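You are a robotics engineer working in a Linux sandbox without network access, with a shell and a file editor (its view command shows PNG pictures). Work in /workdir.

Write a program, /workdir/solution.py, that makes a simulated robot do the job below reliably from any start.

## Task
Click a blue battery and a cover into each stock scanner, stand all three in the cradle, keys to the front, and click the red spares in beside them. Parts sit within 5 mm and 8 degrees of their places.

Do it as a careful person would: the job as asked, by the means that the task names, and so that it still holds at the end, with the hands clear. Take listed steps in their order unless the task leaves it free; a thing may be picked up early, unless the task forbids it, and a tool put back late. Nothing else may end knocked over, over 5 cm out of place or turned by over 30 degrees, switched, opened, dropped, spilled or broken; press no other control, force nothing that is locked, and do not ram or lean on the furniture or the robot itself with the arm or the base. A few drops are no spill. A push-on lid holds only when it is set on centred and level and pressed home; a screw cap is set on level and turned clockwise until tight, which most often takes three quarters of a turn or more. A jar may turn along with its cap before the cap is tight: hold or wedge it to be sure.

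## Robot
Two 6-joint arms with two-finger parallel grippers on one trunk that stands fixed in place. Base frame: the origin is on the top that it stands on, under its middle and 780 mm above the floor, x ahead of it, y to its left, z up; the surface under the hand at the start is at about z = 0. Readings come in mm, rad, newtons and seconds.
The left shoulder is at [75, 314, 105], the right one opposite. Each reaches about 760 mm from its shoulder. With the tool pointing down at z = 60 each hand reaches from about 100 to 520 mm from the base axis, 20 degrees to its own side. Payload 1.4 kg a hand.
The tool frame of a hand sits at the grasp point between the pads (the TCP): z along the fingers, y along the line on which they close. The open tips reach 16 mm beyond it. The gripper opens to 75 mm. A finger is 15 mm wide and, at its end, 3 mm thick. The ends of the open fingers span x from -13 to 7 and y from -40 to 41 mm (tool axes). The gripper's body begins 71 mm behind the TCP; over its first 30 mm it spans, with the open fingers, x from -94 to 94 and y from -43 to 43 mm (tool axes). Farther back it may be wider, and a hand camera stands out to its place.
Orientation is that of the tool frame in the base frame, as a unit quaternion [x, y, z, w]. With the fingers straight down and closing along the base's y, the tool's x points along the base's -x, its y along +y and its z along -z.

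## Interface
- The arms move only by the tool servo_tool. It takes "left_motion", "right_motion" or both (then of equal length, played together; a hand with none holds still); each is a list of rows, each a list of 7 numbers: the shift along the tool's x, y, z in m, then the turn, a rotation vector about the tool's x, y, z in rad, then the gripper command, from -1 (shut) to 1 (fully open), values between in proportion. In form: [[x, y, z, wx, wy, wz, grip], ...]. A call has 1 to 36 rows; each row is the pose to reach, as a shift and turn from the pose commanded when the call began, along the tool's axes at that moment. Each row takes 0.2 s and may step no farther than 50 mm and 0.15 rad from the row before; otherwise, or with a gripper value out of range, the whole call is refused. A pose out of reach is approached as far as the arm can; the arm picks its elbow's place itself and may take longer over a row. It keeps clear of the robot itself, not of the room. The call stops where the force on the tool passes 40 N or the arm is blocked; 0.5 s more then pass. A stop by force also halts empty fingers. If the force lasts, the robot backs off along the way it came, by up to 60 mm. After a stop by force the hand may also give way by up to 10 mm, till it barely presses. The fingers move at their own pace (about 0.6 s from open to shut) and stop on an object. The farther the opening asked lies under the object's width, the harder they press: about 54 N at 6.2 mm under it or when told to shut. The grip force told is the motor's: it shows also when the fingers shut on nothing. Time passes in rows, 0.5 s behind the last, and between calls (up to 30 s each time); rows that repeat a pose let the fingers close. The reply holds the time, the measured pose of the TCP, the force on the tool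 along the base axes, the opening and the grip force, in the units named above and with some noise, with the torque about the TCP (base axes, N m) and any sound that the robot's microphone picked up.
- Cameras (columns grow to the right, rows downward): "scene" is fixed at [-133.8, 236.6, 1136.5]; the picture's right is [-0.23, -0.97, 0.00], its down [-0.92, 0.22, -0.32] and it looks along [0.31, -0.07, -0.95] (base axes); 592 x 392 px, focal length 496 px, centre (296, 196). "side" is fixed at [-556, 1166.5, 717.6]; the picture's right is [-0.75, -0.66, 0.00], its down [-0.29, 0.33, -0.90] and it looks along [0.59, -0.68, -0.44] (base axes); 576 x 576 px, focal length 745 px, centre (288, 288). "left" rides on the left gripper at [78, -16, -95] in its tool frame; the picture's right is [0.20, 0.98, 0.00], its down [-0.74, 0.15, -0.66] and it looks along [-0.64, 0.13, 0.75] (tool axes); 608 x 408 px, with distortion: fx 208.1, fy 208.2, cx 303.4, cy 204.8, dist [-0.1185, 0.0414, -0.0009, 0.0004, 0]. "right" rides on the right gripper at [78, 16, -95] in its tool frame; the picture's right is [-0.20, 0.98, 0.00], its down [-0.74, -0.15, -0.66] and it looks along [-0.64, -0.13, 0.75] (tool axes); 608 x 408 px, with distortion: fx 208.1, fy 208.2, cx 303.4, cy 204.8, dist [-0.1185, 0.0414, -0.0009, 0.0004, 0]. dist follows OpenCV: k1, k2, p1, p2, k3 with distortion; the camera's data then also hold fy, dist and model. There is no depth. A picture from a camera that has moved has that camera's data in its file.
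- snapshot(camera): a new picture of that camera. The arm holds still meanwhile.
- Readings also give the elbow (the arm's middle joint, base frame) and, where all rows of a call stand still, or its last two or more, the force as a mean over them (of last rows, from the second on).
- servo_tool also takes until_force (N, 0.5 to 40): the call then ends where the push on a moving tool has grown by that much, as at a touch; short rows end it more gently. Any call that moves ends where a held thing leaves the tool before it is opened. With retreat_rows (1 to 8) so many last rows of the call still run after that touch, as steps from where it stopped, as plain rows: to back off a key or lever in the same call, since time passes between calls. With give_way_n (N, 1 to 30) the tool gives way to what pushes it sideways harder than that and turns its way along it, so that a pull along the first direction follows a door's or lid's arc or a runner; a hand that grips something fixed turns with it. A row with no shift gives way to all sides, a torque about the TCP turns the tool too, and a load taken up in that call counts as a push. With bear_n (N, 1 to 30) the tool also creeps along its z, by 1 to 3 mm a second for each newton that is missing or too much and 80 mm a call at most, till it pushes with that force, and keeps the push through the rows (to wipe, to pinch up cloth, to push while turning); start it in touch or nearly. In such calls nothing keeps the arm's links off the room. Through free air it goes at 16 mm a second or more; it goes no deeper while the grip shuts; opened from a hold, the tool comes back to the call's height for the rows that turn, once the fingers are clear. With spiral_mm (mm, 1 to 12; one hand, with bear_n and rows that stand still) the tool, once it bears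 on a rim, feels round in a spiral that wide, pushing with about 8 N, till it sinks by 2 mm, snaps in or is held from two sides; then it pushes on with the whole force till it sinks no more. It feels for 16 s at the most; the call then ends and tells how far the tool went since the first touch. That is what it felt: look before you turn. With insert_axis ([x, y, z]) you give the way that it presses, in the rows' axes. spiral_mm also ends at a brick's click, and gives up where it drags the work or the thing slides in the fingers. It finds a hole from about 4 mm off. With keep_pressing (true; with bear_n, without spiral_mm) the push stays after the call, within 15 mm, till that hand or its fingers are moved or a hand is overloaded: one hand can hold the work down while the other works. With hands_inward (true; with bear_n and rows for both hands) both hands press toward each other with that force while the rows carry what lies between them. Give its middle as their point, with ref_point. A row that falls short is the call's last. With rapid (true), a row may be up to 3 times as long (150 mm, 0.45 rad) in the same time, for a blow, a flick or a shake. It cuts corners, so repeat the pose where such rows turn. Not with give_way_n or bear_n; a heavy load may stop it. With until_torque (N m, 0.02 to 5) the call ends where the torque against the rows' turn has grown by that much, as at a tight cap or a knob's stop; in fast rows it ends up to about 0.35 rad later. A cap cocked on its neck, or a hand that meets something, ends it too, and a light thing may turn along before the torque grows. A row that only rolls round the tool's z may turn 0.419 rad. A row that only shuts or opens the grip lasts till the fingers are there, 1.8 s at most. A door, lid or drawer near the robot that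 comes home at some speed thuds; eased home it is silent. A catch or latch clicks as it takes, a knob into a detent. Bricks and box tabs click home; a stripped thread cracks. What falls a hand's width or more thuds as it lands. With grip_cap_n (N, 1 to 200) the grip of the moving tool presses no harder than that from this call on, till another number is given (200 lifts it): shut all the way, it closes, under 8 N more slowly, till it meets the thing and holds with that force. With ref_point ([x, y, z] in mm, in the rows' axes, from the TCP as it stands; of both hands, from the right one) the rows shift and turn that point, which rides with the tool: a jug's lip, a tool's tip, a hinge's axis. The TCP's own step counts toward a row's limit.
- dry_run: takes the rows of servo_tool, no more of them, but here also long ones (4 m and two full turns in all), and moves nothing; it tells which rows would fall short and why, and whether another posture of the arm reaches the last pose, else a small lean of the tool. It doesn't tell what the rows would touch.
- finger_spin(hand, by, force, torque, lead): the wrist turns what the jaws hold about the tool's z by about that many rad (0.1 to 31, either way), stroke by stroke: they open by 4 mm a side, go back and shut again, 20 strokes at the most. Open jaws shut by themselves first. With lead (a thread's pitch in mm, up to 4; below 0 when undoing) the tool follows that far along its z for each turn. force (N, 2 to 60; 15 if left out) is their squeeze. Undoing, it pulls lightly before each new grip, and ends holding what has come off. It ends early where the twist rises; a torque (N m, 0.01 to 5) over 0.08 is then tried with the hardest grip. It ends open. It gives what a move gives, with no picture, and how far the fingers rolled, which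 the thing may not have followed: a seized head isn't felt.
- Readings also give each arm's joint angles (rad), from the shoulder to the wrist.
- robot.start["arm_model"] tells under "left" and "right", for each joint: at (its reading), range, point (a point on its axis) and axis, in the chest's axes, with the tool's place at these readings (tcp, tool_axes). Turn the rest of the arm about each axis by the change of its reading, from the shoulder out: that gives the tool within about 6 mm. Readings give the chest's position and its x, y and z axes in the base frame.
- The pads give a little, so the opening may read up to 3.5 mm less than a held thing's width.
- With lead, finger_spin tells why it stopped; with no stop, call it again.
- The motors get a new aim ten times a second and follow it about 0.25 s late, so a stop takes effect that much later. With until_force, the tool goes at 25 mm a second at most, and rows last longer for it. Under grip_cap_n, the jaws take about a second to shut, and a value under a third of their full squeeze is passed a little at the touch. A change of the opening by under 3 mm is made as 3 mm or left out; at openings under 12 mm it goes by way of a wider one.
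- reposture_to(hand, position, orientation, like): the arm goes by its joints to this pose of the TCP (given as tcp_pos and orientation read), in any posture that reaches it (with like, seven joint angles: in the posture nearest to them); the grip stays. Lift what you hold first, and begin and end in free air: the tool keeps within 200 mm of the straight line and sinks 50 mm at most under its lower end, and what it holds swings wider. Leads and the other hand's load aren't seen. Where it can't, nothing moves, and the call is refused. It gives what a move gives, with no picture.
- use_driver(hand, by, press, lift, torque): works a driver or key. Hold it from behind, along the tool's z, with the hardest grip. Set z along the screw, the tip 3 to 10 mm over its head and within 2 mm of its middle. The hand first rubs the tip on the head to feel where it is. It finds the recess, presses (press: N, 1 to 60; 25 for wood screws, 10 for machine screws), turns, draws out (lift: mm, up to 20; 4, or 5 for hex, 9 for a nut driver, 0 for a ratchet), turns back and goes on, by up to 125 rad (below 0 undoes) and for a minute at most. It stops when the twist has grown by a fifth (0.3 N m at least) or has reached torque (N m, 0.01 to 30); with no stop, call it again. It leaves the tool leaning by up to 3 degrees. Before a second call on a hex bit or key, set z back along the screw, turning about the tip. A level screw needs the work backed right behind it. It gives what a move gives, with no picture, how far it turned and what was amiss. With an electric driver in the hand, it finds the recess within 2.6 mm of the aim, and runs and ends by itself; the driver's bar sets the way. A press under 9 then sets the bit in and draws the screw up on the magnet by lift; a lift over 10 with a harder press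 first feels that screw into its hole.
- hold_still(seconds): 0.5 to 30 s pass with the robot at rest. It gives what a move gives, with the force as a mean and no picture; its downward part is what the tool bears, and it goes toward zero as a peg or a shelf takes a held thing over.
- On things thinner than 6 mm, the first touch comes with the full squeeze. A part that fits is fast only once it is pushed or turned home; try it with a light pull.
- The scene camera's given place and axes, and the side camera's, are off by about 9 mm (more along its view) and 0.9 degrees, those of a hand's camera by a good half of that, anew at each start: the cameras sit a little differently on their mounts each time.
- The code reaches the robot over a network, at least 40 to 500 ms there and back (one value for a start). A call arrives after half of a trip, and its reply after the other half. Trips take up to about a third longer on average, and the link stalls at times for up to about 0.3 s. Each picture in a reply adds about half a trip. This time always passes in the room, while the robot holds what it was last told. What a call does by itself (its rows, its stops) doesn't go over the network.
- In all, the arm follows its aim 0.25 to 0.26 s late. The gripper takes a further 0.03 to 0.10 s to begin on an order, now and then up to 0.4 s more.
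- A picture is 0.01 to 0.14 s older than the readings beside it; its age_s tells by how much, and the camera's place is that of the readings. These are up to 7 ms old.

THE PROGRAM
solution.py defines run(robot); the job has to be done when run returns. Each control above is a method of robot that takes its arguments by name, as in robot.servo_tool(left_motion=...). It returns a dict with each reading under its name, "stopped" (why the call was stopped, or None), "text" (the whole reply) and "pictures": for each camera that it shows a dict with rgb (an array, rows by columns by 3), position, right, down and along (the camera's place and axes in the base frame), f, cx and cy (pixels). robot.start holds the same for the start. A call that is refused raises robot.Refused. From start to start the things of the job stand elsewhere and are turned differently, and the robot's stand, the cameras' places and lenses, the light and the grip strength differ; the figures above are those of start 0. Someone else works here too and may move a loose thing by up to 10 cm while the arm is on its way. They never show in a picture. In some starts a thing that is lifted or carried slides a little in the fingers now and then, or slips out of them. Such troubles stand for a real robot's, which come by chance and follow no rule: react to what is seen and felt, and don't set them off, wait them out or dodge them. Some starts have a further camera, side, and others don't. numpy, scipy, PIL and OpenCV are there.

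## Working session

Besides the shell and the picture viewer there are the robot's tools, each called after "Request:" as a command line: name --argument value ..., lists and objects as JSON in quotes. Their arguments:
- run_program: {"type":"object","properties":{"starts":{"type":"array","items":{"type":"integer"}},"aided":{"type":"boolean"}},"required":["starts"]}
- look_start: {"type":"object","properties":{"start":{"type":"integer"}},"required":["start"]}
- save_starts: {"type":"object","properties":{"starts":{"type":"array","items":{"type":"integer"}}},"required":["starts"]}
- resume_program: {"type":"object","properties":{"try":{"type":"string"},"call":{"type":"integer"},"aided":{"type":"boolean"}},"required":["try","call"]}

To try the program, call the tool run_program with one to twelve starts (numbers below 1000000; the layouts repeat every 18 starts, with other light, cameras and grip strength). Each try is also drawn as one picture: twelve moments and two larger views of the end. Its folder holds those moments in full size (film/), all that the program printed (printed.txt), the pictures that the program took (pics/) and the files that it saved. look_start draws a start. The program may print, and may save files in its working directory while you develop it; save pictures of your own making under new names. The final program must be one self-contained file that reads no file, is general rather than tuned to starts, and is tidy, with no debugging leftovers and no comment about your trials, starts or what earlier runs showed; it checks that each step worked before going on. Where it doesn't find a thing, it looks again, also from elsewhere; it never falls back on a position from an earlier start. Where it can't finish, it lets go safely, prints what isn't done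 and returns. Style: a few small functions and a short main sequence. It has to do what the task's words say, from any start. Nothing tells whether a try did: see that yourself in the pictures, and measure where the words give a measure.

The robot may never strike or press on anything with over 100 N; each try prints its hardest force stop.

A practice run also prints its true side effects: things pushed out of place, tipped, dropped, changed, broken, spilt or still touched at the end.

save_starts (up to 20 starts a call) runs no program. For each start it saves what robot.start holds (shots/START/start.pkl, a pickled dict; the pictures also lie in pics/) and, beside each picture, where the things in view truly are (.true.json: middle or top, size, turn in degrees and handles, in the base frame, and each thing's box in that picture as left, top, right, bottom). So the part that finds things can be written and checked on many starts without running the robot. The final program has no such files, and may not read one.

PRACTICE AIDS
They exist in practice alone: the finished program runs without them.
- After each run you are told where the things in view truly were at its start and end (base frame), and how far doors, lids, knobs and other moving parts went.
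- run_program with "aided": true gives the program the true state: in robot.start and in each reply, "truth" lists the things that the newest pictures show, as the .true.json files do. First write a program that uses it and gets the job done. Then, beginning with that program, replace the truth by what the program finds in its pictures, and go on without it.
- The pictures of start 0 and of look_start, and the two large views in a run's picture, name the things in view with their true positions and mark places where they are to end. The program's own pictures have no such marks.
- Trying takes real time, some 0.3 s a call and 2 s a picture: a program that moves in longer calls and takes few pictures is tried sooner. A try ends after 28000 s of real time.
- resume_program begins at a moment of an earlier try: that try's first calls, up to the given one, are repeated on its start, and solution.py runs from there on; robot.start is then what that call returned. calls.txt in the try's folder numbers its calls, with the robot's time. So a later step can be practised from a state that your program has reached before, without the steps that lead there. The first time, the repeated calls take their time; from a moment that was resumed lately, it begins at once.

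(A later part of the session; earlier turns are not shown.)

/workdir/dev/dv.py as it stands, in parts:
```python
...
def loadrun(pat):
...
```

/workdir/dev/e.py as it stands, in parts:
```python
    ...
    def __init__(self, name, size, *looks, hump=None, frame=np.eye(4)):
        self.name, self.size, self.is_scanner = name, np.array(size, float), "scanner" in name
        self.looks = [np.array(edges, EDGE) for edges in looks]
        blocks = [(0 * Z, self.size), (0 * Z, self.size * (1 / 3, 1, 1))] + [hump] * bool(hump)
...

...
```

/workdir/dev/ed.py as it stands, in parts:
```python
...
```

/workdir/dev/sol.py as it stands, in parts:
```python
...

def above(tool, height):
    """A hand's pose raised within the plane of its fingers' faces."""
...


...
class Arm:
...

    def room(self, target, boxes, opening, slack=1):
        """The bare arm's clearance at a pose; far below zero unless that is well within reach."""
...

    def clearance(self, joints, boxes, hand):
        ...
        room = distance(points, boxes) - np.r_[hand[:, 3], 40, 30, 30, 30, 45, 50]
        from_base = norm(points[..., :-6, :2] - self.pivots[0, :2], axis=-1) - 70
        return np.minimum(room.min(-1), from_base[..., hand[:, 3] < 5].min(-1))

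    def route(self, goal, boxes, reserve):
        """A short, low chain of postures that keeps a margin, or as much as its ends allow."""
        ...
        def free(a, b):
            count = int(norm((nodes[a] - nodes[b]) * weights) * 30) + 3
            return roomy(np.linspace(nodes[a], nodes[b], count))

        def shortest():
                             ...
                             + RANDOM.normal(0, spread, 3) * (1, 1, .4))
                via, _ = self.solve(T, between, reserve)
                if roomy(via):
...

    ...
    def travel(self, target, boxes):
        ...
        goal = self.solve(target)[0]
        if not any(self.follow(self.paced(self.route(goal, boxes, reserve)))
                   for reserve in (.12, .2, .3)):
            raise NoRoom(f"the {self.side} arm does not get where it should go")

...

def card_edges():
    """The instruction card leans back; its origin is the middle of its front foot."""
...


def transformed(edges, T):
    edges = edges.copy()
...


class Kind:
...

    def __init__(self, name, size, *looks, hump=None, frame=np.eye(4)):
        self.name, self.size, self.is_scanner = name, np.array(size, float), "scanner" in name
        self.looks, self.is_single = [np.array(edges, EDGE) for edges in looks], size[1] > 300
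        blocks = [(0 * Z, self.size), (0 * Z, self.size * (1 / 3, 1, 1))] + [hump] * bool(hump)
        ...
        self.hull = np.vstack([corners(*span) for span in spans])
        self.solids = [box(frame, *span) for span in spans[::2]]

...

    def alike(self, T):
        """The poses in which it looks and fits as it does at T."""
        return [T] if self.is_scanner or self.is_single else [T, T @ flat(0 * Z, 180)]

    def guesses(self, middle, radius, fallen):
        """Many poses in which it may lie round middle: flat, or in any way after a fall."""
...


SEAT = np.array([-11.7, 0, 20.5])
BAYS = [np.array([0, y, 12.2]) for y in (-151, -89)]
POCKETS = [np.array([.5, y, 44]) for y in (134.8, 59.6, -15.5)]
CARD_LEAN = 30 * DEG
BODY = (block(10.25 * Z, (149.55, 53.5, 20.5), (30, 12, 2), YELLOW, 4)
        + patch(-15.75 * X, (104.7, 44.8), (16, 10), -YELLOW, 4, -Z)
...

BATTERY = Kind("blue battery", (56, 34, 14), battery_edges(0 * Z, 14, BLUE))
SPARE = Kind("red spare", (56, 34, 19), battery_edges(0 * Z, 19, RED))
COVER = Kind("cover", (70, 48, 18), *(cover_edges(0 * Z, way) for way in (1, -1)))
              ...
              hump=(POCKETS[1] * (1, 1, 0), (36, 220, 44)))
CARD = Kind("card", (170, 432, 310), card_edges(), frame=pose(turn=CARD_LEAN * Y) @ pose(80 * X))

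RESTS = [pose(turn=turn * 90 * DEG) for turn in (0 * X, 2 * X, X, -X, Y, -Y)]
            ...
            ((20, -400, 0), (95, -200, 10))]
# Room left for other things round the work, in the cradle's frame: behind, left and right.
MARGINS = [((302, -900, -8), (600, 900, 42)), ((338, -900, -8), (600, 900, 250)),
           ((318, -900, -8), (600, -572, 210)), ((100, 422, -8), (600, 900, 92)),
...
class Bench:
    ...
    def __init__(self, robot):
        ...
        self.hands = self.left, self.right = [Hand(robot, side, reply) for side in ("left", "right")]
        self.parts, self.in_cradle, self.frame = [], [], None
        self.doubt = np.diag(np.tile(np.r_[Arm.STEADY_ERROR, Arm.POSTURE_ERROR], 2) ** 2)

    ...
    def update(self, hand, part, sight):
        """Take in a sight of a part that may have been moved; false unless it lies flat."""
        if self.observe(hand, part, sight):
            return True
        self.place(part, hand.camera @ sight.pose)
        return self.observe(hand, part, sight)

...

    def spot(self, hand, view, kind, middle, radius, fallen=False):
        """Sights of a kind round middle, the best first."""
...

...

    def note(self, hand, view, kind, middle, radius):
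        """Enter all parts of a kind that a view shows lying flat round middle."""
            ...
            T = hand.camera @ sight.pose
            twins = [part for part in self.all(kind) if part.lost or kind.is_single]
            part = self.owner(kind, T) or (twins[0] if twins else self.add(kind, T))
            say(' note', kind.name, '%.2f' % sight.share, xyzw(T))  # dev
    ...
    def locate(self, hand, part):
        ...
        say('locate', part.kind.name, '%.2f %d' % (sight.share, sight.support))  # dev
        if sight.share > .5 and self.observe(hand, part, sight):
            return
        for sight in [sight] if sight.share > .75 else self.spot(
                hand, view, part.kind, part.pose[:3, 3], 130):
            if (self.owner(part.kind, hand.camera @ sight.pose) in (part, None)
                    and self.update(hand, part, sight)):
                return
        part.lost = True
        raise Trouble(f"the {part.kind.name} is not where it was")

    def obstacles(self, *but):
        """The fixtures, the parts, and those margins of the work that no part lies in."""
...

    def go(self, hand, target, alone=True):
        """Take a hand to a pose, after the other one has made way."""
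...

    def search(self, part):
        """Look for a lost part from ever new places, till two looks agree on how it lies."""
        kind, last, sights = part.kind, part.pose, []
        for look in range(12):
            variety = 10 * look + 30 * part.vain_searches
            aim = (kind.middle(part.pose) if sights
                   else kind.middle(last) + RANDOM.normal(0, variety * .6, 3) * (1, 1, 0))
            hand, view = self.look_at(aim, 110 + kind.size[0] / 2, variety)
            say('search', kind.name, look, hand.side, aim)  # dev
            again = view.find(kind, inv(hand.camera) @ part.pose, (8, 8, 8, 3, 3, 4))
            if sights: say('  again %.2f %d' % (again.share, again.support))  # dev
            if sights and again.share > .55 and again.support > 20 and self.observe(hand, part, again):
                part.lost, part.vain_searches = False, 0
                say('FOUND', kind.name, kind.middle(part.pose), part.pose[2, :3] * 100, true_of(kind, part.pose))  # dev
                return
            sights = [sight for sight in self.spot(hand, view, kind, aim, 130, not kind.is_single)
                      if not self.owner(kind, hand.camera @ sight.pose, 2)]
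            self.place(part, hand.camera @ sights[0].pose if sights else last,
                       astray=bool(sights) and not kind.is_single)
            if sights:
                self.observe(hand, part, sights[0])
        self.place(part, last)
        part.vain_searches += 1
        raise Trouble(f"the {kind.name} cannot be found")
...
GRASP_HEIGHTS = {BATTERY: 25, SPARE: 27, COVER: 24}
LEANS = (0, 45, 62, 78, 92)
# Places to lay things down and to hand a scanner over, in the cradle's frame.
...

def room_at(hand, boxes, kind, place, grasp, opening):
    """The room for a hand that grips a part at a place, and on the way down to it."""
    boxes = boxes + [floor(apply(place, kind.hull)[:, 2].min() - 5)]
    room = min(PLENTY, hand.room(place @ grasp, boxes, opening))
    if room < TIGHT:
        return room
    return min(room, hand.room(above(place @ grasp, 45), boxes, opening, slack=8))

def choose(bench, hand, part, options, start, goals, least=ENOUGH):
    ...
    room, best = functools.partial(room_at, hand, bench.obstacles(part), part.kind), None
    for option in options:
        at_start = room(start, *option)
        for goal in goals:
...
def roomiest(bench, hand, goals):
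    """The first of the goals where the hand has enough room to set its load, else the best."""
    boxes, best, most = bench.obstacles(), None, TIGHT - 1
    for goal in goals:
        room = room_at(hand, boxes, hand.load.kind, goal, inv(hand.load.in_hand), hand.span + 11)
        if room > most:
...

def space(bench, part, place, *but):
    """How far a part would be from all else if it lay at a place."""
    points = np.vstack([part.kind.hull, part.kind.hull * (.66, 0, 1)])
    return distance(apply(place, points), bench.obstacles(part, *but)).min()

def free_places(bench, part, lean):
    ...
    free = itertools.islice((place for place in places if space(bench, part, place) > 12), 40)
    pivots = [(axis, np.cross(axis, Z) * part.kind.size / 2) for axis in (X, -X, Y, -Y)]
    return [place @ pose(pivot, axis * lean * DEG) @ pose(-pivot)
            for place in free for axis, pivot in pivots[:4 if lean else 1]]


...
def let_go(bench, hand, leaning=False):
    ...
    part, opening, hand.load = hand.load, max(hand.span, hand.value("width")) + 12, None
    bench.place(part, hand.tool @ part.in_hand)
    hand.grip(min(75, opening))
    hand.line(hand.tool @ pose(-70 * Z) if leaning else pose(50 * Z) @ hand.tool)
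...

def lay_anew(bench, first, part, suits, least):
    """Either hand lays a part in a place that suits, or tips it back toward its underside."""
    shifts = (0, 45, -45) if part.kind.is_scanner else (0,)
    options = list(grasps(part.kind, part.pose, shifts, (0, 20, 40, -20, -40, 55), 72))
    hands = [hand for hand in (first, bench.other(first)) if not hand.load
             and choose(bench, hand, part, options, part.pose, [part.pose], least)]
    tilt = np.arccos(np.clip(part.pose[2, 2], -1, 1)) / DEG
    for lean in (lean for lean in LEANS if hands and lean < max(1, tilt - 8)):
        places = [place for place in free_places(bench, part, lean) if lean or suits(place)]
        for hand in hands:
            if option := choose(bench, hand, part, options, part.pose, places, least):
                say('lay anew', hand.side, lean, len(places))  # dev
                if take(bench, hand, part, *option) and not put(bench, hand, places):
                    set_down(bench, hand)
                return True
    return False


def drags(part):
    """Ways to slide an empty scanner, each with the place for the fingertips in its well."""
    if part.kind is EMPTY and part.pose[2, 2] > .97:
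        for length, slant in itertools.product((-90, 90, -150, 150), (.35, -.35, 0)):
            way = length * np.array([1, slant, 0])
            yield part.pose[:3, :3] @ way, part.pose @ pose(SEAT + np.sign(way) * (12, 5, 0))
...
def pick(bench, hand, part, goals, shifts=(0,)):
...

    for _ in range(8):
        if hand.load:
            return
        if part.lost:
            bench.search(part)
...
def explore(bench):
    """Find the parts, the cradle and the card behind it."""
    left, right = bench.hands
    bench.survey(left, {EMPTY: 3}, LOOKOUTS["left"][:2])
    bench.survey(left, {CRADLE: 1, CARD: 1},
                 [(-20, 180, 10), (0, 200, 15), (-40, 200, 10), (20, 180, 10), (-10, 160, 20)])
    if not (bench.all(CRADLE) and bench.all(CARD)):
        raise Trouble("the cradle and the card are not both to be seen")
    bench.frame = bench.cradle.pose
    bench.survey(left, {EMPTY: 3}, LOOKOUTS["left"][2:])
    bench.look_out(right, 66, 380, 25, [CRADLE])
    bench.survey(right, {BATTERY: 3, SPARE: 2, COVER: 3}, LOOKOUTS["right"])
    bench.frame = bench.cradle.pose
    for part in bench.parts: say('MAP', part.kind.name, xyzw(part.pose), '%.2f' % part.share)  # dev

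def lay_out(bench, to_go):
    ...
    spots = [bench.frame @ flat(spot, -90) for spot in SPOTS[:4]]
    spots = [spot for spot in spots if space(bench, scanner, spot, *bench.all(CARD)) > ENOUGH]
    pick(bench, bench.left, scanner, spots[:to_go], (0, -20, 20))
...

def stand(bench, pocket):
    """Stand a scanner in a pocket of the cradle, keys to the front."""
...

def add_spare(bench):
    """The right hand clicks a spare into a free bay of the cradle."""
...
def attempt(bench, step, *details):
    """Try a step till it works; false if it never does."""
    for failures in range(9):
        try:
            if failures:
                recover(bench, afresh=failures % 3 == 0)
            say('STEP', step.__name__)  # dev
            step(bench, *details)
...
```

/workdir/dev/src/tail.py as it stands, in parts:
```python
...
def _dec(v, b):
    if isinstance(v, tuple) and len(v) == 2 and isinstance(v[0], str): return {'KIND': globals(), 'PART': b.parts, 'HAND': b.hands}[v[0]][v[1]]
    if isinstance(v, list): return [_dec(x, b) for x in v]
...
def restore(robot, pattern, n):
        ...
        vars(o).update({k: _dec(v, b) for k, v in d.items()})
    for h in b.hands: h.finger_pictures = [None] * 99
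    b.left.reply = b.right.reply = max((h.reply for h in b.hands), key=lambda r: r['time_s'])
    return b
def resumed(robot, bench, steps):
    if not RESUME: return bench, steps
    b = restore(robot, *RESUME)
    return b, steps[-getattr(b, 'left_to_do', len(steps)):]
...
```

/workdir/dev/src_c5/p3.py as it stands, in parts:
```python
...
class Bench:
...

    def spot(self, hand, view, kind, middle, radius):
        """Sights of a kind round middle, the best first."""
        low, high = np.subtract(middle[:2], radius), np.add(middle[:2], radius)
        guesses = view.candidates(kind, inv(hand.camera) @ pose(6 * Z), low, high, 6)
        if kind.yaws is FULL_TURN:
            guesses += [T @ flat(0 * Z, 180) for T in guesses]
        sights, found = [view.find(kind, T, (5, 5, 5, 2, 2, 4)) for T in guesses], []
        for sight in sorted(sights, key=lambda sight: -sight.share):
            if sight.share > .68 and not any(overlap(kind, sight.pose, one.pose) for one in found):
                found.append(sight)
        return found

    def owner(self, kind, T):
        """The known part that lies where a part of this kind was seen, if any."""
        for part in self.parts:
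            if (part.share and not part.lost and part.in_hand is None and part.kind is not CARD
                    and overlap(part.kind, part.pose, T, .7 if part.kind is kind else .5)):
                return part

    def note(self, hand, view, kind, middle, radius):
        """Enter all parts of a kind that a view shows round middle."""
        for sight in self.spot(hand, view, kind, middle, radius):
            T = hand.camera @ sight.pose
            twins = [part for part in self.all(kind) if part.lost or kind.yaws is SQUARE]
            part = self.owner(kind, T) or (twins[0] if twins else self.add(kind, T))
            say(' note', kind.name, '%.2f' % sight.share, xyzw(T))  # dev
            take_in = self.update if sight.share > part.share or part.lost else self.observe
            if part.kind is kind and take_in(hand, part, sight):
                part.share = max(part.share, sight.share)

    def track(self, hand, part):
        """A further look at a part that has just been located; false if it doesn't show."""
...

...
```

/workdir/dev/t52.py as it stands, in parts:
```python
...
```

```bash
cd /workdir/dev; export PYTHONPATH=.:$PYTHONPATH; cat > e40.py <<'E'
from ed import *
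# ---- p1: own upper arm, detour on retry
sub(p1,'''        from_base = norm(points[..., :-6, :2] - self.pivots[0, :2], axis=-1) - 70
        return np.minimum(room.min(-1), from_base[..., hand[:, 3] < 5].min(-1))
''','''        from_base = norm(points[..., :-6, :2] - self.pivots[0, :2], axis=-1)[..., hand[:, 3] < 5]
        from_upper_arm = norm(apply(links[1], np.linspace(self.pivots[1], self.pivots[2], 12))
                              - apply(links[5] @ self.home, [self.mount[:3, 3] + (7, 0, -5)]), axis=-1)
        return np.concatenate([room, from_base - 70, from_upper_arm - 70], axis=-1).min(-1)
''')
sub(p1,'''    def route(self, goal, boxes, reserve):''','''    def route(self, goal, boxes, retries):''')
sub(p1,'''            return roomy(np.linspace(nodes[a], nodes[b], count))
''','''            return not (retries and b == 1) and roomy(np.linspace(nodes[a], nodes[b], count))
''')
sub(p1,"via, _ = self.solve(T, between, reserve)","via, _ = self.solve(T, between, .12 + .09 * retries)")
sub(p1,'''        if not any(self.follow(self.paced(self.route(goal, boxes, reserve)))
                   for reserve in (.12, .2, .3)):
''','''        if not any(self.follow(self.paced(self.route(goal, boxes, k))) for k in range(3)):
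''')
sub(p1,'''def above(tool, height):''','''def jumbled(items, amount):
    """The items, each about so many places out of its order."""
    items = list(items)
    return [items[k] for k in np.argsort(RANDOM.normal(range(len(items)), amount))]


def above(tool, height):''')
# ---- p2: no card kind; hints
s=open(p2).read()
a=s.index('def card_edges():'); b=s.index('def transformed(')
s=s[:a]+s[b:]; open(p2,'w').write(s)
sub(p2,"hump=None, frame=np.eye(4)):","hump=None):")
sub(p2,"self.solids = [box(frame, *span) for span in spans[::2]]","self.solids = [box(np.eye(4), *span) for span in spans[::2]]")
sub(p2,"CARD_LEAN = 30 * DEG\n","")
sub(p2,'''CARD = Kind("card", (170, 432, 310), card_edges(), frame=pose(turn=CARD_LEAN * Y) @ pose(80 * X))\n''','')
s=open(p2).read()
a=s.index('    def guesses(self'); b=s.index('SEAT = np.array')
s=s[:a]+'''    def flat_guesses(self, middle, radius, count=20000):
        """Many poses in which it may lie flat round middle."""
        count, turn = (3000, .35) if self is CRADLE else (count, np.pi)
        places = (middle + RANDOM.uniform(-radius, radius, (count, 3))) * (1, 1, 0) + 6 * Z
        return pose(places, Z * RANDOM.uniform(-turn, turn, (count, 1)))

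    def fallen_guesses(self, middle, radius, likely, count=30000):
        """Many poses in which it may lie round middle after a fall, and some near a likely one."""
        leans = RANDOM.normal(size=(count, 3)) * (1, 1, 0) * RANDOM.uniform(0, 25 * DEG, (count, 1))
        turns = pose(turn=leans) @ RANDOM.choice(RESTS, count, p=(.4, .2, .15, .15, .05, .05))
        points = apply(turns, self.hull)
        turns[:, :3, 3] = (Z * RANDOM.exponential(8, (count, 1)) - 2 * Z
                           - points.min(1) - np.ptp(points, axis=1) * (.5, .5, 0))
        steps = RANDOM.normal(size=(2, count // 10, 3)) * RANDOM.uniform(.1, 1, (count // 10, 1))
        return np.vstack([self.flat_guesses(middle, radius, count) @ turns,
                          pose(steps[0] * (40, 40, 15)) @ likely @ pose(turn=steps[1] * 12 * DEG)])


'''+s[b:]
open(p2,'w').write(s)
sub(p2,"self.looks, self.is_single = [np.array(edges, EDGE) for edges in looks], size[1] > 300","self.looks = [np.array(edges, EDGE) for edges in looks]")
sub(p2,"return [T] if self.is_scanner or self.is_single else [T, T @ flat(0 * Z, 180)]","return [T] if self.is_scanner or self is CRADLE else [T, T @ flat(0 * Z, 180)]")
sub(p2,'''    def alike(self, T):''','''    def leaning(self, axis, lean):
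        """Its pose when raised from lying flat: on an edge, or turned over in its place."""
        pivot = np.cross(axis, Z) * self.size / 2 if lean < 90 else self.size * Z / 2
        T = pose(pivot, axis * lean * DEG) @ pose(-pivot)
        return pose(-apply(T, self.hull)[:, 2].min() * Z) @ T

    def alike(self, T):''')
# ---- p3
sub(p3,'''# Room left for other things round the work, in the cradle's frame: behind, left and right.
''','''# The instruction card, which leans back behind the cradle, in the cradle's frame.
CARD = (pose((90, 0, -2), Y * 30 * DEG), (-5, -220, 0), (165, 220, 310))
# Room left for other things round the work, in the cradle's frame: behind, left and right.
''')
sub(p3,'''        self.parts, self.in_cradle, self.frame = [], [], None
''','''        self.parts, self.in_cradle, self.frame, self.failures = [], [], None, 0
        self.walls = [box(np.eye(4), *fixture) for fixture in FIXTURES]
''')
sub(p3,'''        """Take in a sight of a part that may have been moved; false unless it lies flat."""
        if self.observe(hand, part, sight):
            return True
        self.place(part, hand.camera @ sight.pose)
''','''        """Take in a sight of a part that may have been moved; false if it can't lie like that."""
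        if self.observe(hand, part, sight):
            return True
        self.place(part, hand.camera @ sight.pose, part.astray)
''')
s=open(p3).read()
a=s.index('    def spot(self'); b=s.index('    def note(self')
s=s[:a]+'''    def spot(self, hand, view, kind, middle, radius):
        """Sights of a kind lying flat round middle, the best first."""
        guesses = inv(hand.camera) @ kind.flat_guesses(middle, radius)
        guesses = list(view.candidates(kind, guesses, (6, 6, 0, 0, 0, 6), 2 if kind is CRADLE else 6))
        guesses += [T @ flat(0 * Z, 180) for T in guesses[:4] if kind.is_scanner]
        sights, found = [view.find(kind, T, (5, 5, 5, 2, 2, 4)) for T in guesses], []
        for sight in sorted(sights, key=lambda sight: -sight.share):
            place = kind.middle(hand.camera @ sight.pose)
            if (sight.share > .68 and -8 < place[2] < 100 and norm((place - middle)[:2]) < 1.5 * radius
                    and all(distance(kind.middle(sight.pose), kind.boxes(one.pose)) > 8
                            for one in found)):
                found.append(sight)
        return found

    def spot_fallen(self, hand, view, part, middle):
        """Sights of a part that may lie in any way round middle, the best first."""
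        kind, least = part.kind, 32 if part.kind is COVER else 25  # shadows resemble a black cover
        guesses = inv(hand.camera) @ kind.fallen_guesses(middle, 130, part.pose)
        guesses = list(view.candidates(kind, guesses, (5, 5, 5, 7, 7, 7), 12))
        flips = [pose(kind.size * Z, X * np.pi)] + [flat(0 * Z, 180)] * kind.is_scanner
        guesses += [T @ flip for T in guesses[:4] for flip in flips]
        sights = [view.find(kind, T, (3, 3, 3, 4, 4, 4)) for T in guesses]
        sights.append(view.find(kind, inv(hand.camera) @ part.pose, (8, 8, 8, 3, 3, 4)))
        for sight in sights: say('   fallen? %.2f %d' % (sight.share, sight.support), kind.middle(hand.camera @ sight.pose), (hand.camera @ sight.pose)[2, :3] * 100) if sight.support > 20 else 0  # dev
        return sorted((sight for sight in sights if sight.share > .55 and sight.support > least),
                      key=lambda sight: -sight.support)

    def owner(self, kind, places, margin=8):
        """The known part that lies at the places where a part of this kind was seen, if any."""
        for part in self.lying:
            built_in = (kind, part.kind) in ((BATTERY, LOADED), (COVER, CLOSED))
            boxes = part.kind.boxes(part.pose)[:1 + built_in]
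            if not part.lost and distance(places, boxes).min() < margin:
                return part

    def credible(self, hand, kind, sight, last):
        """Whether a sight is near where a part was last, and neither in nor behind other things."""
        middle = kind.middle(hand.camera @ sight.pose)
        ray = np.linspace(hand.camera[:3, 3], middle, 80)
        return (-8 < middle[2] < 120 and norm((middle - kind.middle(last))[:2]) < 320
                and distance(ray, self.walls).min() > -3
                and not self.owner(kind, ray, -3) and not self.owner(kind, middle, 2))

'''+s[b:]
a=s.index('    def obstacles(self'); b=s.index('    def go(self')
s=s[:a]+'''    def fence(self):
        """From now on keep off the card and off those margins of the work that no part lies in."""
        self.frame = self.cradle.pose
        used = np.vstack([apply(part.pose, part.kind.hull) for part in self.lying])
        margins = [box(self.frame, *margin) for margin in MARGINS]
        self.walls[len(FIXTURES):] = [margin for margin in margins if distance(used, [margin]).min() > 6]
        self.walls.append(box(self.frame @ CARD[0], *CARD[1:]))

    def obstacles(self, *but):
        return sum((part.kind.boxes(part.pose) for part in self.lying if part not in but), self.walls)

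'''+s[b:]
a=s.index('    def search(self')
s=s[:a]+'''    def search(self, part):
        """Look for a lost part from ever new places, till two looks agree on how it lies."""
        kind, last, sight = part.kind, part.pose, None
        for look in range(12):
            variety = 10 * look + 30 * part.vain_searches
            aim = kind.middle(part.pose) + RANDOM.normal(0, 0 if sight else variety * .6, 3) * (1, 1, 0)
            hand, view = self.look_at(aim, 110 + kind.size[0] / 2, variety)
            say('search', kind.name, look, hand.side, aim)  # dev
            sights = (self.spot(hand, view, kind, aim, 130) if kind is CRADLE
                      else self.spot_fallen(hand, view, part, aim))
            before, sight = sight, next((one for one in sights if self.credible(hand, kind, one, last)), None)
            if sight: say('  best %.2f %d' % (sight.share, sight.support), kind.middle(hand.camera @ sight.pose), (hand.camera @ sight.pose)[2, :3] * 100)  # dev
            if before and sight and self.observe(hand, part, sight):
                part.lost, part.vain_searches = False, 0
                say('FOUND', kind.name, kind.middle(part.pose), part.pose[2, :3] * 100, true_of(kind, part.pose))  # dev
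                return
            self.place(part, hand.camera @ sight.pose if sight else last, astray=kind is not CRADLE)
            if sight:
                self.observe(hand, part, sight)
        self.place(part, last, astray=kind is not CRADLE)
        part.vain_searches += 1
        raise Trouble(f"the {kind.name} cannot be found")
'''
open(p3,'w').write(s)
sub(p3,"if part.lost or kind.is_single]","if part.lost or kind is CRADLE]")
sub(p3,"part = self.owner(kind, T) or (twins","part = self.owner(kind, kind.middle(T)) or (twins")
sub(p3,'''        if sight.share > .5 and self.observe(hand, part, sight):
            return
        for sight in [sight] if sight.share > .75 else self.spot(
                hand, view, part.kind, part.pose[:3, 3], 130):
            if (self.owner(part.kind, hand.camera @ sight.pose) in (part, None)
                    and self.update(hand, part, sight)):
                return
''','''        if sight.share > .45 and self.observe(hand, part, sight):
            return
        for sight in [sight] if sight.share > .68 - .1 * part.astray else self.spot(
                hand, view, part.kind, part.pose[:3, 3], 130):
            owner = self.owner(part.kind, part.kind.middle(hand.camera @ sight.pose))
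            if owner in (part, None) and self.update(hand, part, sight):
                return
''')
# ---- p4
sub(p4,"LEANS = (0, 45, 62, 78, 92)","LEANS = (0, 45, 62, 90, 180)")
sub(p4,'''def room_at(hand, boxes, kind, place, grasp, opening):
    """The room for a hand that grips a part at a place, and on the way down to it."""
    boxes = boxes + [floor(apply(place, kind.hull)[:, 2].min() - 5)]
    room = min(PLENTY, hand.room(place @ grasp, boxes, opening))
''','''def room_at(hand, boxes, kind, place, grasp, opening, slack=1):
    """The room for a hand that grips a part from its sides at a place, and on the way down."""
    if abs((place @ grasp)[2, 1]) > .6:
        return -99
    boxes = boxes + [floor(apply(place, kind.hull)[:, 2].min() - 5)]
    room = min(PLENTY, hand.room(place @ grasp, boxes, opening, slack))
''')
sub(p4,"hand.room(above(place @ grasp, 45), boxes, opening, slack=8))","hand.room(above(place @ grasp, 45), boxes, opening, slack + 7))")
sub(p1,"def room(self, target, boxes, opening, slack=1):","def room(self, target, boxes, opening, slack):")
sub(p4,"    for option in options:\n        at_start","    for option in jumbled(options, 2 * bench.failures):\n        at_start")
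sub(p4,"    boxes, best, most = bench.obstacles(), None, TIGHT - 1\n","    boxes, best, most = bench.obstacles(), None, TIGHT - 2\n")
sub(p4,"inv(hand.load.in_hand), hand.span + 11)","inv(hand.load.in_hand), hand.span + 11, 6)")
sub(p4,'''    pivots = [(axis, np.cross(axis, Z) * part.kind.size / 2) for axis in (X, -X, Y, -Y)]
    return [place @ pose(pivot, axis * lean * DEG) @ pose(-pivot)
            for place in free for axis, pivot in pivots[:4 if lean else 1]]
''','''    turns = [part.kind.leaning(axis, lean) for axis in (X, -X, Y, -Y)[:4 if lean % 180 else 1]]
    return jumbled((place @ turn for place in free for turn in turns), 5 * bench.failures)
''')
sub(p4,'''def space(bench, part, place, *but):''','''def space(bench, part, place):''')
sub(p4,"bench.obstacles(part, *but)).min()","bench.obstacles(part)).min()")
sub(p4,"space(bench, scanner, spot, *bench.all(CARD))","space(bench, scanner, spot)")
sub(p4,'''    bench.place(part, hand.tool @ part.in_hand)
    hand.grip(min(75, opening))''','''    bench.place(part, part.kind.settled(hand.tool @ part.in_hand), astray=part.lost)
    hand.grip(min(75, opening))''')
s=open(p4).read()
a=s.index('def lay_anew('); b=s.index('def drags(')
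s=s[:a]+'''def lay_anew(bench, first, part, suits, least):
    """Either hand lays a part where it suits, or tips it back, or else takes it to more room."""
    kind, tilt = part.kind, np.arccos(np.clip(part.pose[2, 2], -1, 1)) / DEG
    shifts = (0, 45, -45) if kind.is_scanner else (0,)
    options = list(grasps(kind, part.pose, shifts, (0, 20, 40, -20, -40, 55), 72))
    if abs(part.pose[2, 0]) > .7:
        options += grasps(kind, np.eye(4), shifts, (45, -45))
    hands = [hand for hand in (first, bench.other(first)) if not hand.load
             and choose(bench, hand, part, options, part.pose, [part.pose], least)]
    for lean in (lean for lean in LEANS if hands and lean < tilt + (25 if least is TIGHT else -8) or not lean):
        places = [place for place in free_places(bench, part, lean) if lean or suits(place)]
        if lean > max(0, tilt - 8):
            places = jumbled(places, 99)
        for hand in hands:
            if option := choose(bench, hand, part, options, part.pose, places, least):
                say('lay anew', hand.side, lean, len(places))  # dev
                if take(bench, hand, part, *option) and not put(bench, hand, places):
                    set_down(bench, hand)
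                return True
    return False


'''+s[b:]
open(p4,'w').write(s)
sub(p4,'''    for _ in range(8):
        if hand.load:
            return
''','''    if hand.load and roomiest(bench, hand, goals) is None:
        set_down(bench, hand)
    for _ in range(8):
        if hand.load:
            return
''')
sub(p4,'''    """Find the parts, the cradle and the card behind it."""''','''    """Find the parts and the cradle."""''')
sub(p4,"{CRADLE: 1, CARD: 1}","{CRADLE: 1}")
sub(p4,'''    if not (bench.all(CRADLE) and bench.all(CARD)):
        raise Trouble("the cradle and the card are not both to be seen")
    bench.frame = bench.cradle.pose
''','''    if not bench.all(CRADLE):
        raise Trouble("the cradle is not to be seen")
    bench.fence()
''')
sub(p4,'''LOOKOUTS["right"])
    bench.frame = bench.cradle.pose
''','''LOOKOUTS["right"])
    bench.fence()
''')
sub(p4,'''    for failures in range(9):
        try:
            if failures:
                recover(bench, afresh=failures % 3 == 0)
''','''    for bench.failures in range(12):
        try:
            if bench.failures:
                recover(bench, afresh=bench.failures % 3 == 0)
''')
E
python3 e40.py; python3 mk.py; grep -n "CARD\|is_single" src/*.py | grep -v "^src/x"
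```

```text
src/p3.py:9:CARD = (pose((90, 0, -2), Y * 30 * DEG), (-5, -220, 0), (165, 220, 310))
src/p3.py:274:        self.walls.append(box(self.frame @ CARD[0], *CARD[1:]))
```

```bash
cd /workdir/dev; export PYTHONPATH=.:$PYTHONPATH; cat > e41.py <<'E'
from ed import *
sub(p4,'''    for lean in (lean for lean in LEANS if hands and lean < tilt + (25 if least is TIGHT else -8) or not lean):
        places = [place for place in free_places(bench, part, lean) if lean or suits(place)]
        if lean > max(0, tilt - 8):
            places = jumbled(places, 99)
''','''    steepest = tilt + 25 if least < ENOUGH else max(1, tilt - 8)
    for lean in (lean for lean in LEANS if hands and lean < steepest):
        places = [place for place in free_places(bench, part, lean) if lean or suits(place)]
        places = jumbled(places, 99 * (lean > max(1, tilt - 8)))
''')
s=open(p4).read()
a=s.index('def stand('); b=s.index('def add_spare(')
s=s[:a]+'''def insert(bench, scanner, seat):
    """The left hand gets hold of a scanner's top and sets it into a pocket."""
    left = bench.left
    if scanner.in_hand is None and rest_of(scanner.pose) is not RESTS[0] and (option := choose(
            bench, left, scanner, grasps(CLOSED, scanner.pose, (-55,)), scanner.pose,
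            [bench.cradle.pose @ seat])):
        take(bench, left, scanner, *option)
    if not left.load:
        hand_over(bench, scanner)
    left.view()
    if lower(bench, left, bench.cradle, seat, (55, 42, 38)) > 6:
        left.shift(50 * Z)
        raise Trouble("the scanner does not go into its pocket")
    let_go(bench, left)
    sight = left.view().find(CLOSED, inv(left.camera) @ bench.cradle.pose @ seat, (3,) * 6)
    say('stood %.2f %d' % (sight.share, sight.support), six(inv(bench.cradle.pose @ seat) @ left.camera @ sight.pose))  # dev
    if sight.share < .45:
        scanner.lost = True
        raise Trouble("the scanner does not stand in its pocket")


def stand(bench, pocket):
    """Stand a scanner in a pocket of the cradle, keys to the front."""
    seat = pose(pocket + 43 * Z, Y * 90 * DEG) @ pose(-10.25 * Z)
    scanner = bench.left.load or handiest(bench, bench.right, CLOSED, bench.frame @ HAND_OVER)
    if scanner.in_hand is not None or max(gap(scanner.pose, bench.cradle.pose @ seat)) > 9:
        insert(bench, scanner, seat)
    scanner.share = 0
    bench.in_cradle.append((CLOSED, seat))


'''+s[b:]
open(p4,'w').write(s)
# offline restore: old logs hold a CARD part and no walls
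sub(tail,"    if isinstance(v, tuple) and len(v) == 2 and isinstance(v[0], str): return","    if v == ('KIND', 'CARD') if isinstance(v, tuple) else False: return 'OLD'\n    if isinstance(v, tuple) and len(v) == 2 and isinstance(v[0], str): return")
sub(tail,"    for h in b.hands: h.finger_pictures = [None] * 99\n","""    for h in b.hands: h.finger_pictures = [None] * 99
    for p in b.parts:
        if p.kind == 'OLD': p.kind, p.share = BATTERY, 0
    if 'walls' not in st['bench'] and b.frame is not None:
        f = b.frame; b.walls += [box(f, *m) for m in MARGINS] + [box(f @ CARD[0], *CARD[1:])]
""")
E
python3 e41.py; python3 mk.py; cat t49.py | head -60; cat t47.py | head -70; grep -c "" t50.py
```

```text
# planning after drops in random rests
from t47 import *
import re
rng=np.random.default_rng(int(sys.argv[1])); pat='024_start0'
CASES={'E':(0,EMPTY,(130,-40),(330,560)),'B':(3,BATTERY,(120,-240),(320,40)),'C':(6,COVER,(130,-240),(450,40)),'K':(9,CLOSED,(110,-100),(300,420)),'S':(12,SPARE,(150,-240),(380,150))}
for key in sys.argv[2]:
  k,kind,lo,hi=CASES[key]
  for r in map(int,sys.argv[3]):
    b=rebuilt(pat,first(pat,'STEP lay_out')); log=[]; stub(b,log)
    for s in STEPS[:k]: s[0](b,*s[1:])
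    part=min(b.all(kind),key=lambda p:p.pose[0,3])
    for _ in range(999):
        R=flat(0*Z,rng.uniform(-180,180))@RESTS[r]; pts=apply(R,kind.hull)
        R[:3,3]=np.r_[rng.uniform(lo,hi),6]-pts.min(0)-np.ptp(pts,axis=0)*(.5,.5,0)
        if space(b,part,R)>1: break
    part.pose=R; part.astray=True; log.clear(); t=time.time()
    for _ in range(2):
        try: STEPS[k][0](b,*STEPS[k][1:]); break
        except Trouble as e: log.append('TROUBLE %s'%e); break
    print(key,r,kind.middle(R).round(),round(heading(R[:3,0])),'%.0fs'%(time.time()-t),'; '.join(log),flush=True)
# the whole job with stubs: planning only
from t44 import *
def stub(b,log):
    t=time.time()
    def take(bench,hand,part,grasp,opening):
        r=room_at(hand,bench.obstacles(part),part.kind,part.pose,grasp,opening)
        hand.load=part; hand.as_gripped=part.in_hand=inv(grasp); part.astray=False
        log.append('%s%s %s x%d y%d t%d r%.0f'%(hand.side[0],part.kind.name[0]+part.kind.name[-1],part.pose[:2,3].astype(int).tolist(),grasp[0,3],round(heading(-grasp[:3,0])),round(np.arccos(-grasp[2,2])/DEG),r)); return True
    def put(bench,hand,places):
        part,place=hand.load,roomiest(bench,hand,places)
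        if place is None: return False
        log.append('put%s up%s'%(xyzw(place).astype(int).tolist(),place[2,:3].round(1).tolist()) if place[2,2]<.9 or abs(xyzw(place)[3]+90)>9 else 'put'); hand.load=None; part.in_hand=None
        half=np.ptp(part.kind.hull,axis=0); u=place[2,:3]/half; k=np.abs(u).argmax(); up=np.eye(3)[k]*np.sign(u[k])
        R=pose(turn=Rotation.align_vectors([Z],[place[:3,:3]@up])[0].as_rotvec())@place; R[:3,3]=0
        pts=apply(R,part.kind.hull); R[:3,3]=part.kind.middle(place)*(1,1,0)+6*Z-pts.min(0)-np.ptp(pts,axis=0)*(.5,.5,0)
        part.pose=place if place[2,2]>.9 else R; return True
    def approach(bench,hand,part,*a): part.pose=pose(last[0][3])@part.pose; log.append('%s %s %s'%(hand.side[0],last[0][2],last[0][3].round())); return False
    def click_in(bench,hand,host,seat):
        part=hand.load; hosts=[host] if host.kind is CRADLE else bench.all(host.kind)
        log.append('seat'+str([round(max(room_at(hand,bench.obstacles(),part.kind,g,inv(part.in_hand),hand.span+11) for g in part.kind.alike(h.pose@seat))) for h in hosts]))
        if roomiest(bench,hand,part.kind.alike(host.pose@seat)) is None: return False
        hand.load=None; part.share=0; return True
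    def hand_over(bench,scanner):
        sol.pick(bench,bench.right,scanner,[bench.frame@HAND_OVER],(15,30)); bench.right.load=None; bench.left.load=scanner
    def let_go(bench,hand): hand.load=None
    sol.take,sol.put,sol.approach,sol.click_in,sol.hand_over,sol.let_go=take,put,approach,click_in,hand_over,let_go
    sol.lower=lambda *a:0
    sol.say=lambda *a:last.__setitem__(0,a)
    sol.print=lambda *a:0
    for h in b.hands: h.grip=lambda *a:0; h.view=lambda:types.SimpleNamespace(find=lambda *a:Sight(1,np.eye(4),0,0))
STEPS=([(sol.lay_out,k) for k in (3,2,1)]+[(sol.fit,BATTERY,EMPTY,LOADED)]*3+[(sol.fit,COVER,LOADED,CLOSED)]*3+[(sol.stand,p) for p in POCKETS]+[(sol.add_spare,)]*2)
if __name__=='__main__':
  for d in sorted(glob.glob('/workdir/runs/'+sys.argv[1])):
    pat=d.split('/')[-1]; b=rebuilt(pat,first(pat,'STEP lay_out')); log=[]; stub(b,log); t=time.time()
    for s in STEPS:
        try: s[0](b,*s[1:])
        except Trouble as e: log.append('TROUBLE %s'%e); break
    print(pat,'%.0fs'%(time.time()-t),'; '.join(x for x in log if x!='put' and not (' t0 r5' in x and ' x0 ' in x) and not re.fullmatch(r'seat\[[5, ]*\]',x)) if (re:=__import__('re')) else '')
19
```

```bash
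cd /workdir/dev; export PYTHONPATH=.:$PYTHONPATH; cat > t58.py <<'E'
# the new search on the pictures of earlier searches
from dv import *
import re,sys
NAMES={'blue':'scanner battery','red':'spare battery','cover':'battery cover'}
for pat in sys.argv[1:]:
    L=loadrun(pat); 
    for l in open(L['dir']+'/dev.txt'):
        m=re.match(r'\[(\d+)\] search (.*?) (\d+) (left|right) \[(.*)\]',l)
        if not m or int(m[3])>4: continue
        n=int(m[1]); b=offline(pat,n-1); hand=b.left if m[4]=='left' else b.right; v=getview(L,n)
        part=next(p for p in b.parts if p.lost and p.kind.name==m[2] and p.share); kind=part.kind
        for k,seat in b.in_cradle:
            if k is CLOSED: v.hide(apply(inv(hand.camera)@b.cradle.pose@seat,k.hull))
        aim=np.array(m[5].split(),float); t=time.time()
        ss=b.spot_fallen(hand,v,part,aim); ok=[s for s in ss if b.credible(hand,kind,s,part.pose)]
        ts=[t for t in v.truth or [] if t['name']==NAMES.get(kind.name.split()[0],'stock scanner')]
        def d(s):
            T=hand.camera@s.pose; c=kind.middle(T)
            if not ts: return 'no truth'
            t=min(ts,key=lambda t:norm(t['centre']-c)); return '%.2f %d %s off %.0f tilt %.0f/%s'%(s.share,s.support,c.round().astype(int),norm(t['centre']-c),np.arccos(T[2,2])/DEG,t['tilt'])
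        print(pat[-2:],n,kind.name[:5]+kind.name[-3:],m[3],'%.0fs'%(time.time()-t),d(ok[0]) if ok else '-','| rej '+d(ss[0]) if ss and (not ok or ok[0] is not ss[0]) and ss[0].support<100 and kind.is_scanner else '',flush=True)
E
export OMP_NUM_THREADS=1 OPENBLAS_NUM_THREADS=1; (timeout 560 python3 t58.py 026_start18 026_start24 026_start27 > /tmp/o1.txt 2>&1 &  sleep 2; timeout 560 python3 t58.py 026_start21 026_start20 026_start23 > /tmp/o2.txt 2>&1; wait); cat /tmp/o1.txt /tmp/o2.txt | cut -c1-150
```

```text
18 34 emptyner 0 3s 0.93 164 [221 543  14] off 8 tilt 1/0 
18 36 emptyner 1 3s 0.70 142 [225 543  13] off 11 tilt 5/0 
18 54 emptyner 0 3s 0.82 150 [217   8  22] off 8 tilt 3/5 
18 56 emptyner 1 4s 0.80 150 [217   9  21] off 8 tilt 3/5 
18 158 emptyner 0 4s 0.82 136 [270 519  72] off 62 tilt 48/0 
18 160 emptyner 1 4s 0.77 152 [293 557  12] off 13 tilt 4/0 
18 276 blue ery 0 2s 0.96 80 [ 300 -176   13] off 10 tilt 2/0 
18 278 blue ery 1 2s 0.90 74 [ 299 -176   13] off 9 tilt 1/0 
18 297 blue ery 0 2s 0.96 78 [222 -56  33] off 8 tilt 3/0 
18 299 blue ery 1 2s 1.00 84 [223 -58  35] off 9 tilt 2/0 
18 324 blue ery 0 2s 0.75 46 [140   2  29] off 10 tilt 2/0 
18 326 blue ery 1 2s 0.88 72 [127  18  52] off 27 tilt 9/0 
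18 395 coverver 0 3s 0.71 54 [137   3  35] off 7 tilt 3/4 
18 397 coverver 1 3s 0.74 46 [136   7  38] off 8 tilt 5/4 
18 515 coverver 0 3s 0.82 60 [182   0  40] off 6 tilt 40/43 
18 520 coverver 1 3s 0.72 82 [185   0  40] off 9 tilt 42/43 
18 626 coverver 0 3s 0.84 42 [268 -48   8] off 64 tilt 49/0 
18 628 coverver 1 3s - 
18 633 coverver 2 2s - 
18 637 coverver 3 3s - 
18 639 coverver 4 2s - 
18 648 coverver 0 3s - 
18 650 coverver 1 3s - 
18 653 coverver 2 3s 0.70 34 [377  49  53] off 101 tilt 61/0 
18 657 coverver 3 2s 0.91 46 [366 167  77] off 185 tilt 52/0 
18 661 coverver 4 2s 0.75 43 [496 -55  84] off 222 tilt 126/0 
24 94 emptyner 0 4s 0.73 138 [385 626   5] off 32 tilt 8/0 
24 96 emptyner 1 3s 0.90 168 [377 619  16] off 21 tilt 0/0 
24 98 emptyner 2 3s 0.88 152 [378 623  12] off 23 tilt 6/0 
24 100 emptyner 3 4s 0.95 162 [375 621  18] off 18 tilt 2/0 
24 360 coverver 0 2s 0.94 48 [207  -9  45] off 14 tilt 175/4 
24 362 coverver 1 2s 0.74 46 [209  -6  43] off 13 tilt 6/4 
24 368 coverver 0 2s 0.71 42 [208  -4  40] off 11 tilt 8/4 
24 370 coverver 1 2s 0.79 60 [208  -6  41] off 11 tilt 2/4 
24 490 scannver 0 4s 0.88 76 [374 434  87] off 132 tilt 37/90 
24 492 scannver 1 4s 0.58 28 [253 396  66] off 32 tilt 64/90 | rej 0.83 72 [393 448  48] off 160 tilt 92/90
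24 494 scannver 2 4s - | rej 0.56 37 [525 551  42] off 319 tilt 39/90
24 496 scannver 3 4s - | rej 0.66 82 [641 480  49] off 405 tilt 37/90
24 498 scannver 4 4s - | rej 0.75 76 [736 564  51] off 517 tilt 88/90
27 81 emptyner 0 3s 0.77 150 [307   7  19] off 11 tilt 0/0 
27 85 emptyner 1 3s 0.90 168 [300   1  19] off 10 tilt 1/0 
27 273 coverver 0 2s 1.00 80 [ 383 -248   13] off 13 tilt 3/0 
27 275 coverver 1 2s 0.79 66 [ 382 -247   13] off 12 tilt 3/0 
27 671 red sare 0 2s 1.00 84 [ 397 -162   16] off 16 tilt 2/0 
27 673 red sare 1 2s 0.75 58 [ 396 -164   16] off 16 tilt 1/0 
27 802 red sare 0 2s 1.00 84 [251 180  33] off 9 tilt 3/0 
27 804 red sare 1 2s 1.00 84 [251 179  31] off 10 tilt 1/0 
21 342 coverver 0 2s 1.00 49 [ 463 -255   15] off 2 tilt 180/180 
21 344 coverver 1 2s 1.00 52 [ 460 -261   14] off 6 tilt 177/180 
21 369 coverver 0 3s 0.81 34 [ 362 -162   39] off 107 tilt 176/0 
21 371 coverver 1 2s 0.90 48 [ 252 -150   42] off 4 tilt 90/90 
20 272 coverver 0 2s 0.70 35 [242  -1  41] off 152 tilt 82/180 
20 277 coverver 1 2s - 
20 279 coverver 2 2s 0.84 42 [247 -26  26] off 141 tilt 119/180 
20 281 coverver 3 3s 0.85 44 [387 -32  14] off 5 tilt 175/180 
20 283 coverver 4 3s 0.75 36 [395 -25  -6] off 19 tilt 172/180 
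20 316 coverver 0 2s 0.84 42 [245  46  33] off 119 tilt 125/90 
20 318 coverver 1 2s 0.98 62 [371  30  31] off 9 tilt 88/90 
20 322 coverver 2 2s 0.98 64 [367  29  35] off 4 tilt 90/90 
20 346 coverver 0 2s 0.95 50 [379 -44   8] off 1 tilt 177/180 
20 351 coverver 1 3s - 
20 353 coverver 2 2s 0.90 48 [381 -38   1] off 10 tilt 179/180 
23 114 blue ery 0 2s 0.79 62 [126 -14  51] off 30 tilt 8/0 
23 116 blue ery 1 2s 0.87 64 [135  -1  34] off 9 tilt 9/0 
23 124 blue ery 0 2s 0.69 44 [133 -19  29] off 23 tilt 33/0 
23 126 blue ery 1 2s 0.75 46 [134   8  38] off 11 tilt 2/0 
23 269 blue ery 0 2s 0.62 50 [131  11  46] off 20 tilt 13/0 
23 273 blue ery 1 2s 0.75 48 [217   6  34] off 7 tilt 3/0 
23 277 blue ery 2 2s 0.84 64 [202   5  51] off 17 tilt 8/0 
23 279 blue ery 3 2s 0.87 70 [278  15  53] off 21 tilt 7/0 
23 288 blue ery 0 2s 0.88 68 [200  15  56] off 25 tilt 5/0 
23 293 blue ery 1 2s 0.75 60 [214   4  34] off 4 tilt 4/0 
23 360 coverver 0 3s 0.89 70 [286   3  40] off 4 tilt 2/0 
23 362 coverver 1 2s 0.76 67 [286   3  40] off 4 tilt 0/0 
23 591 scannver 0 5s 0.64 46 [330 348  33] off 104 tilt 89/92 
23 595 scannver 0 5s 0.60 60 [337 225  69] off 138 tilt 51/94 
23 597 scannver 1 5s 0.77 127 [254 327  94] off 4 tilt 95/94 
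23 599 scannver 2 5s 0.80 125 [254 329  94] off 4 tilt 95/94 
23 749 red sare 0 2s 1.00 84 [247 179  34] off 6 tilt 2/0 
23 751 red sare 1 2s 0.81 72 [246 178  34] off 6 tilt 4/0 
```

```bash
cd /workdir/dev; export PYTHONPATH=.:$PYTHONPATH; cat > t59.py <<'E'
from dv import *
import re,sys
ims=[]
for a in sys.argv[1:]:
    pat,n=a.split(':'); n=int(n); pat='026_start'+pat if len(pat)<3 else pat; L=loadrun(pat)
    m=next(m for l in open(L['dir']+'/dev.txt') if (m:=re.match(r'\[(%d)\] search (.*?) (\d+) (left|right) \[(.*)\]'%n,l)))
    b=offline(pat,n-1); hand=b.left if m[4]=='left' else b.right; v=getview(L,n)
    part=next(p for p in b.parts if p.lost and p.kind.name==m[2] and p.share); kind=part.kind
    ss=[s for s in b.spot_fallen(hand,v,part,np.array(m[5].split(),float)) if b.credible(hand,kind,s,part.pose)]
    im=overlay(v,[(kind.looks[0],s.pose) for s in ss[:1]],s=1); 
    for t in v.truth or []:
        if t['name'].endswith({'cover':'cover','blue battery':'scanner battery','red spare':'spare battery'}.get(kind.name,'stock scanner')):
            u=v.project(apply(inv(hand.camera),[t['centre']]))[0]; cv2.circle(im,tuple(u.astype(int).tolist()),5,(255,0,0),1)
    cv2.putText(im,a,(5,20),0,.6,(255,255,255),2); ims.append(im)
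while len(ims)%3: ims.append(ims[0]*0)
Image.fromarray(np.vstack([np.hstack(ims[k:k+3]) for k in range(0,len(ims),3)])).save('/tmp/a.png')
E
rm -f /tmp/a.png; timeout 300 python3 t59.py 18:626 18:628 18:657 20:279 20:316 24:490
```

```text
(no output)
```

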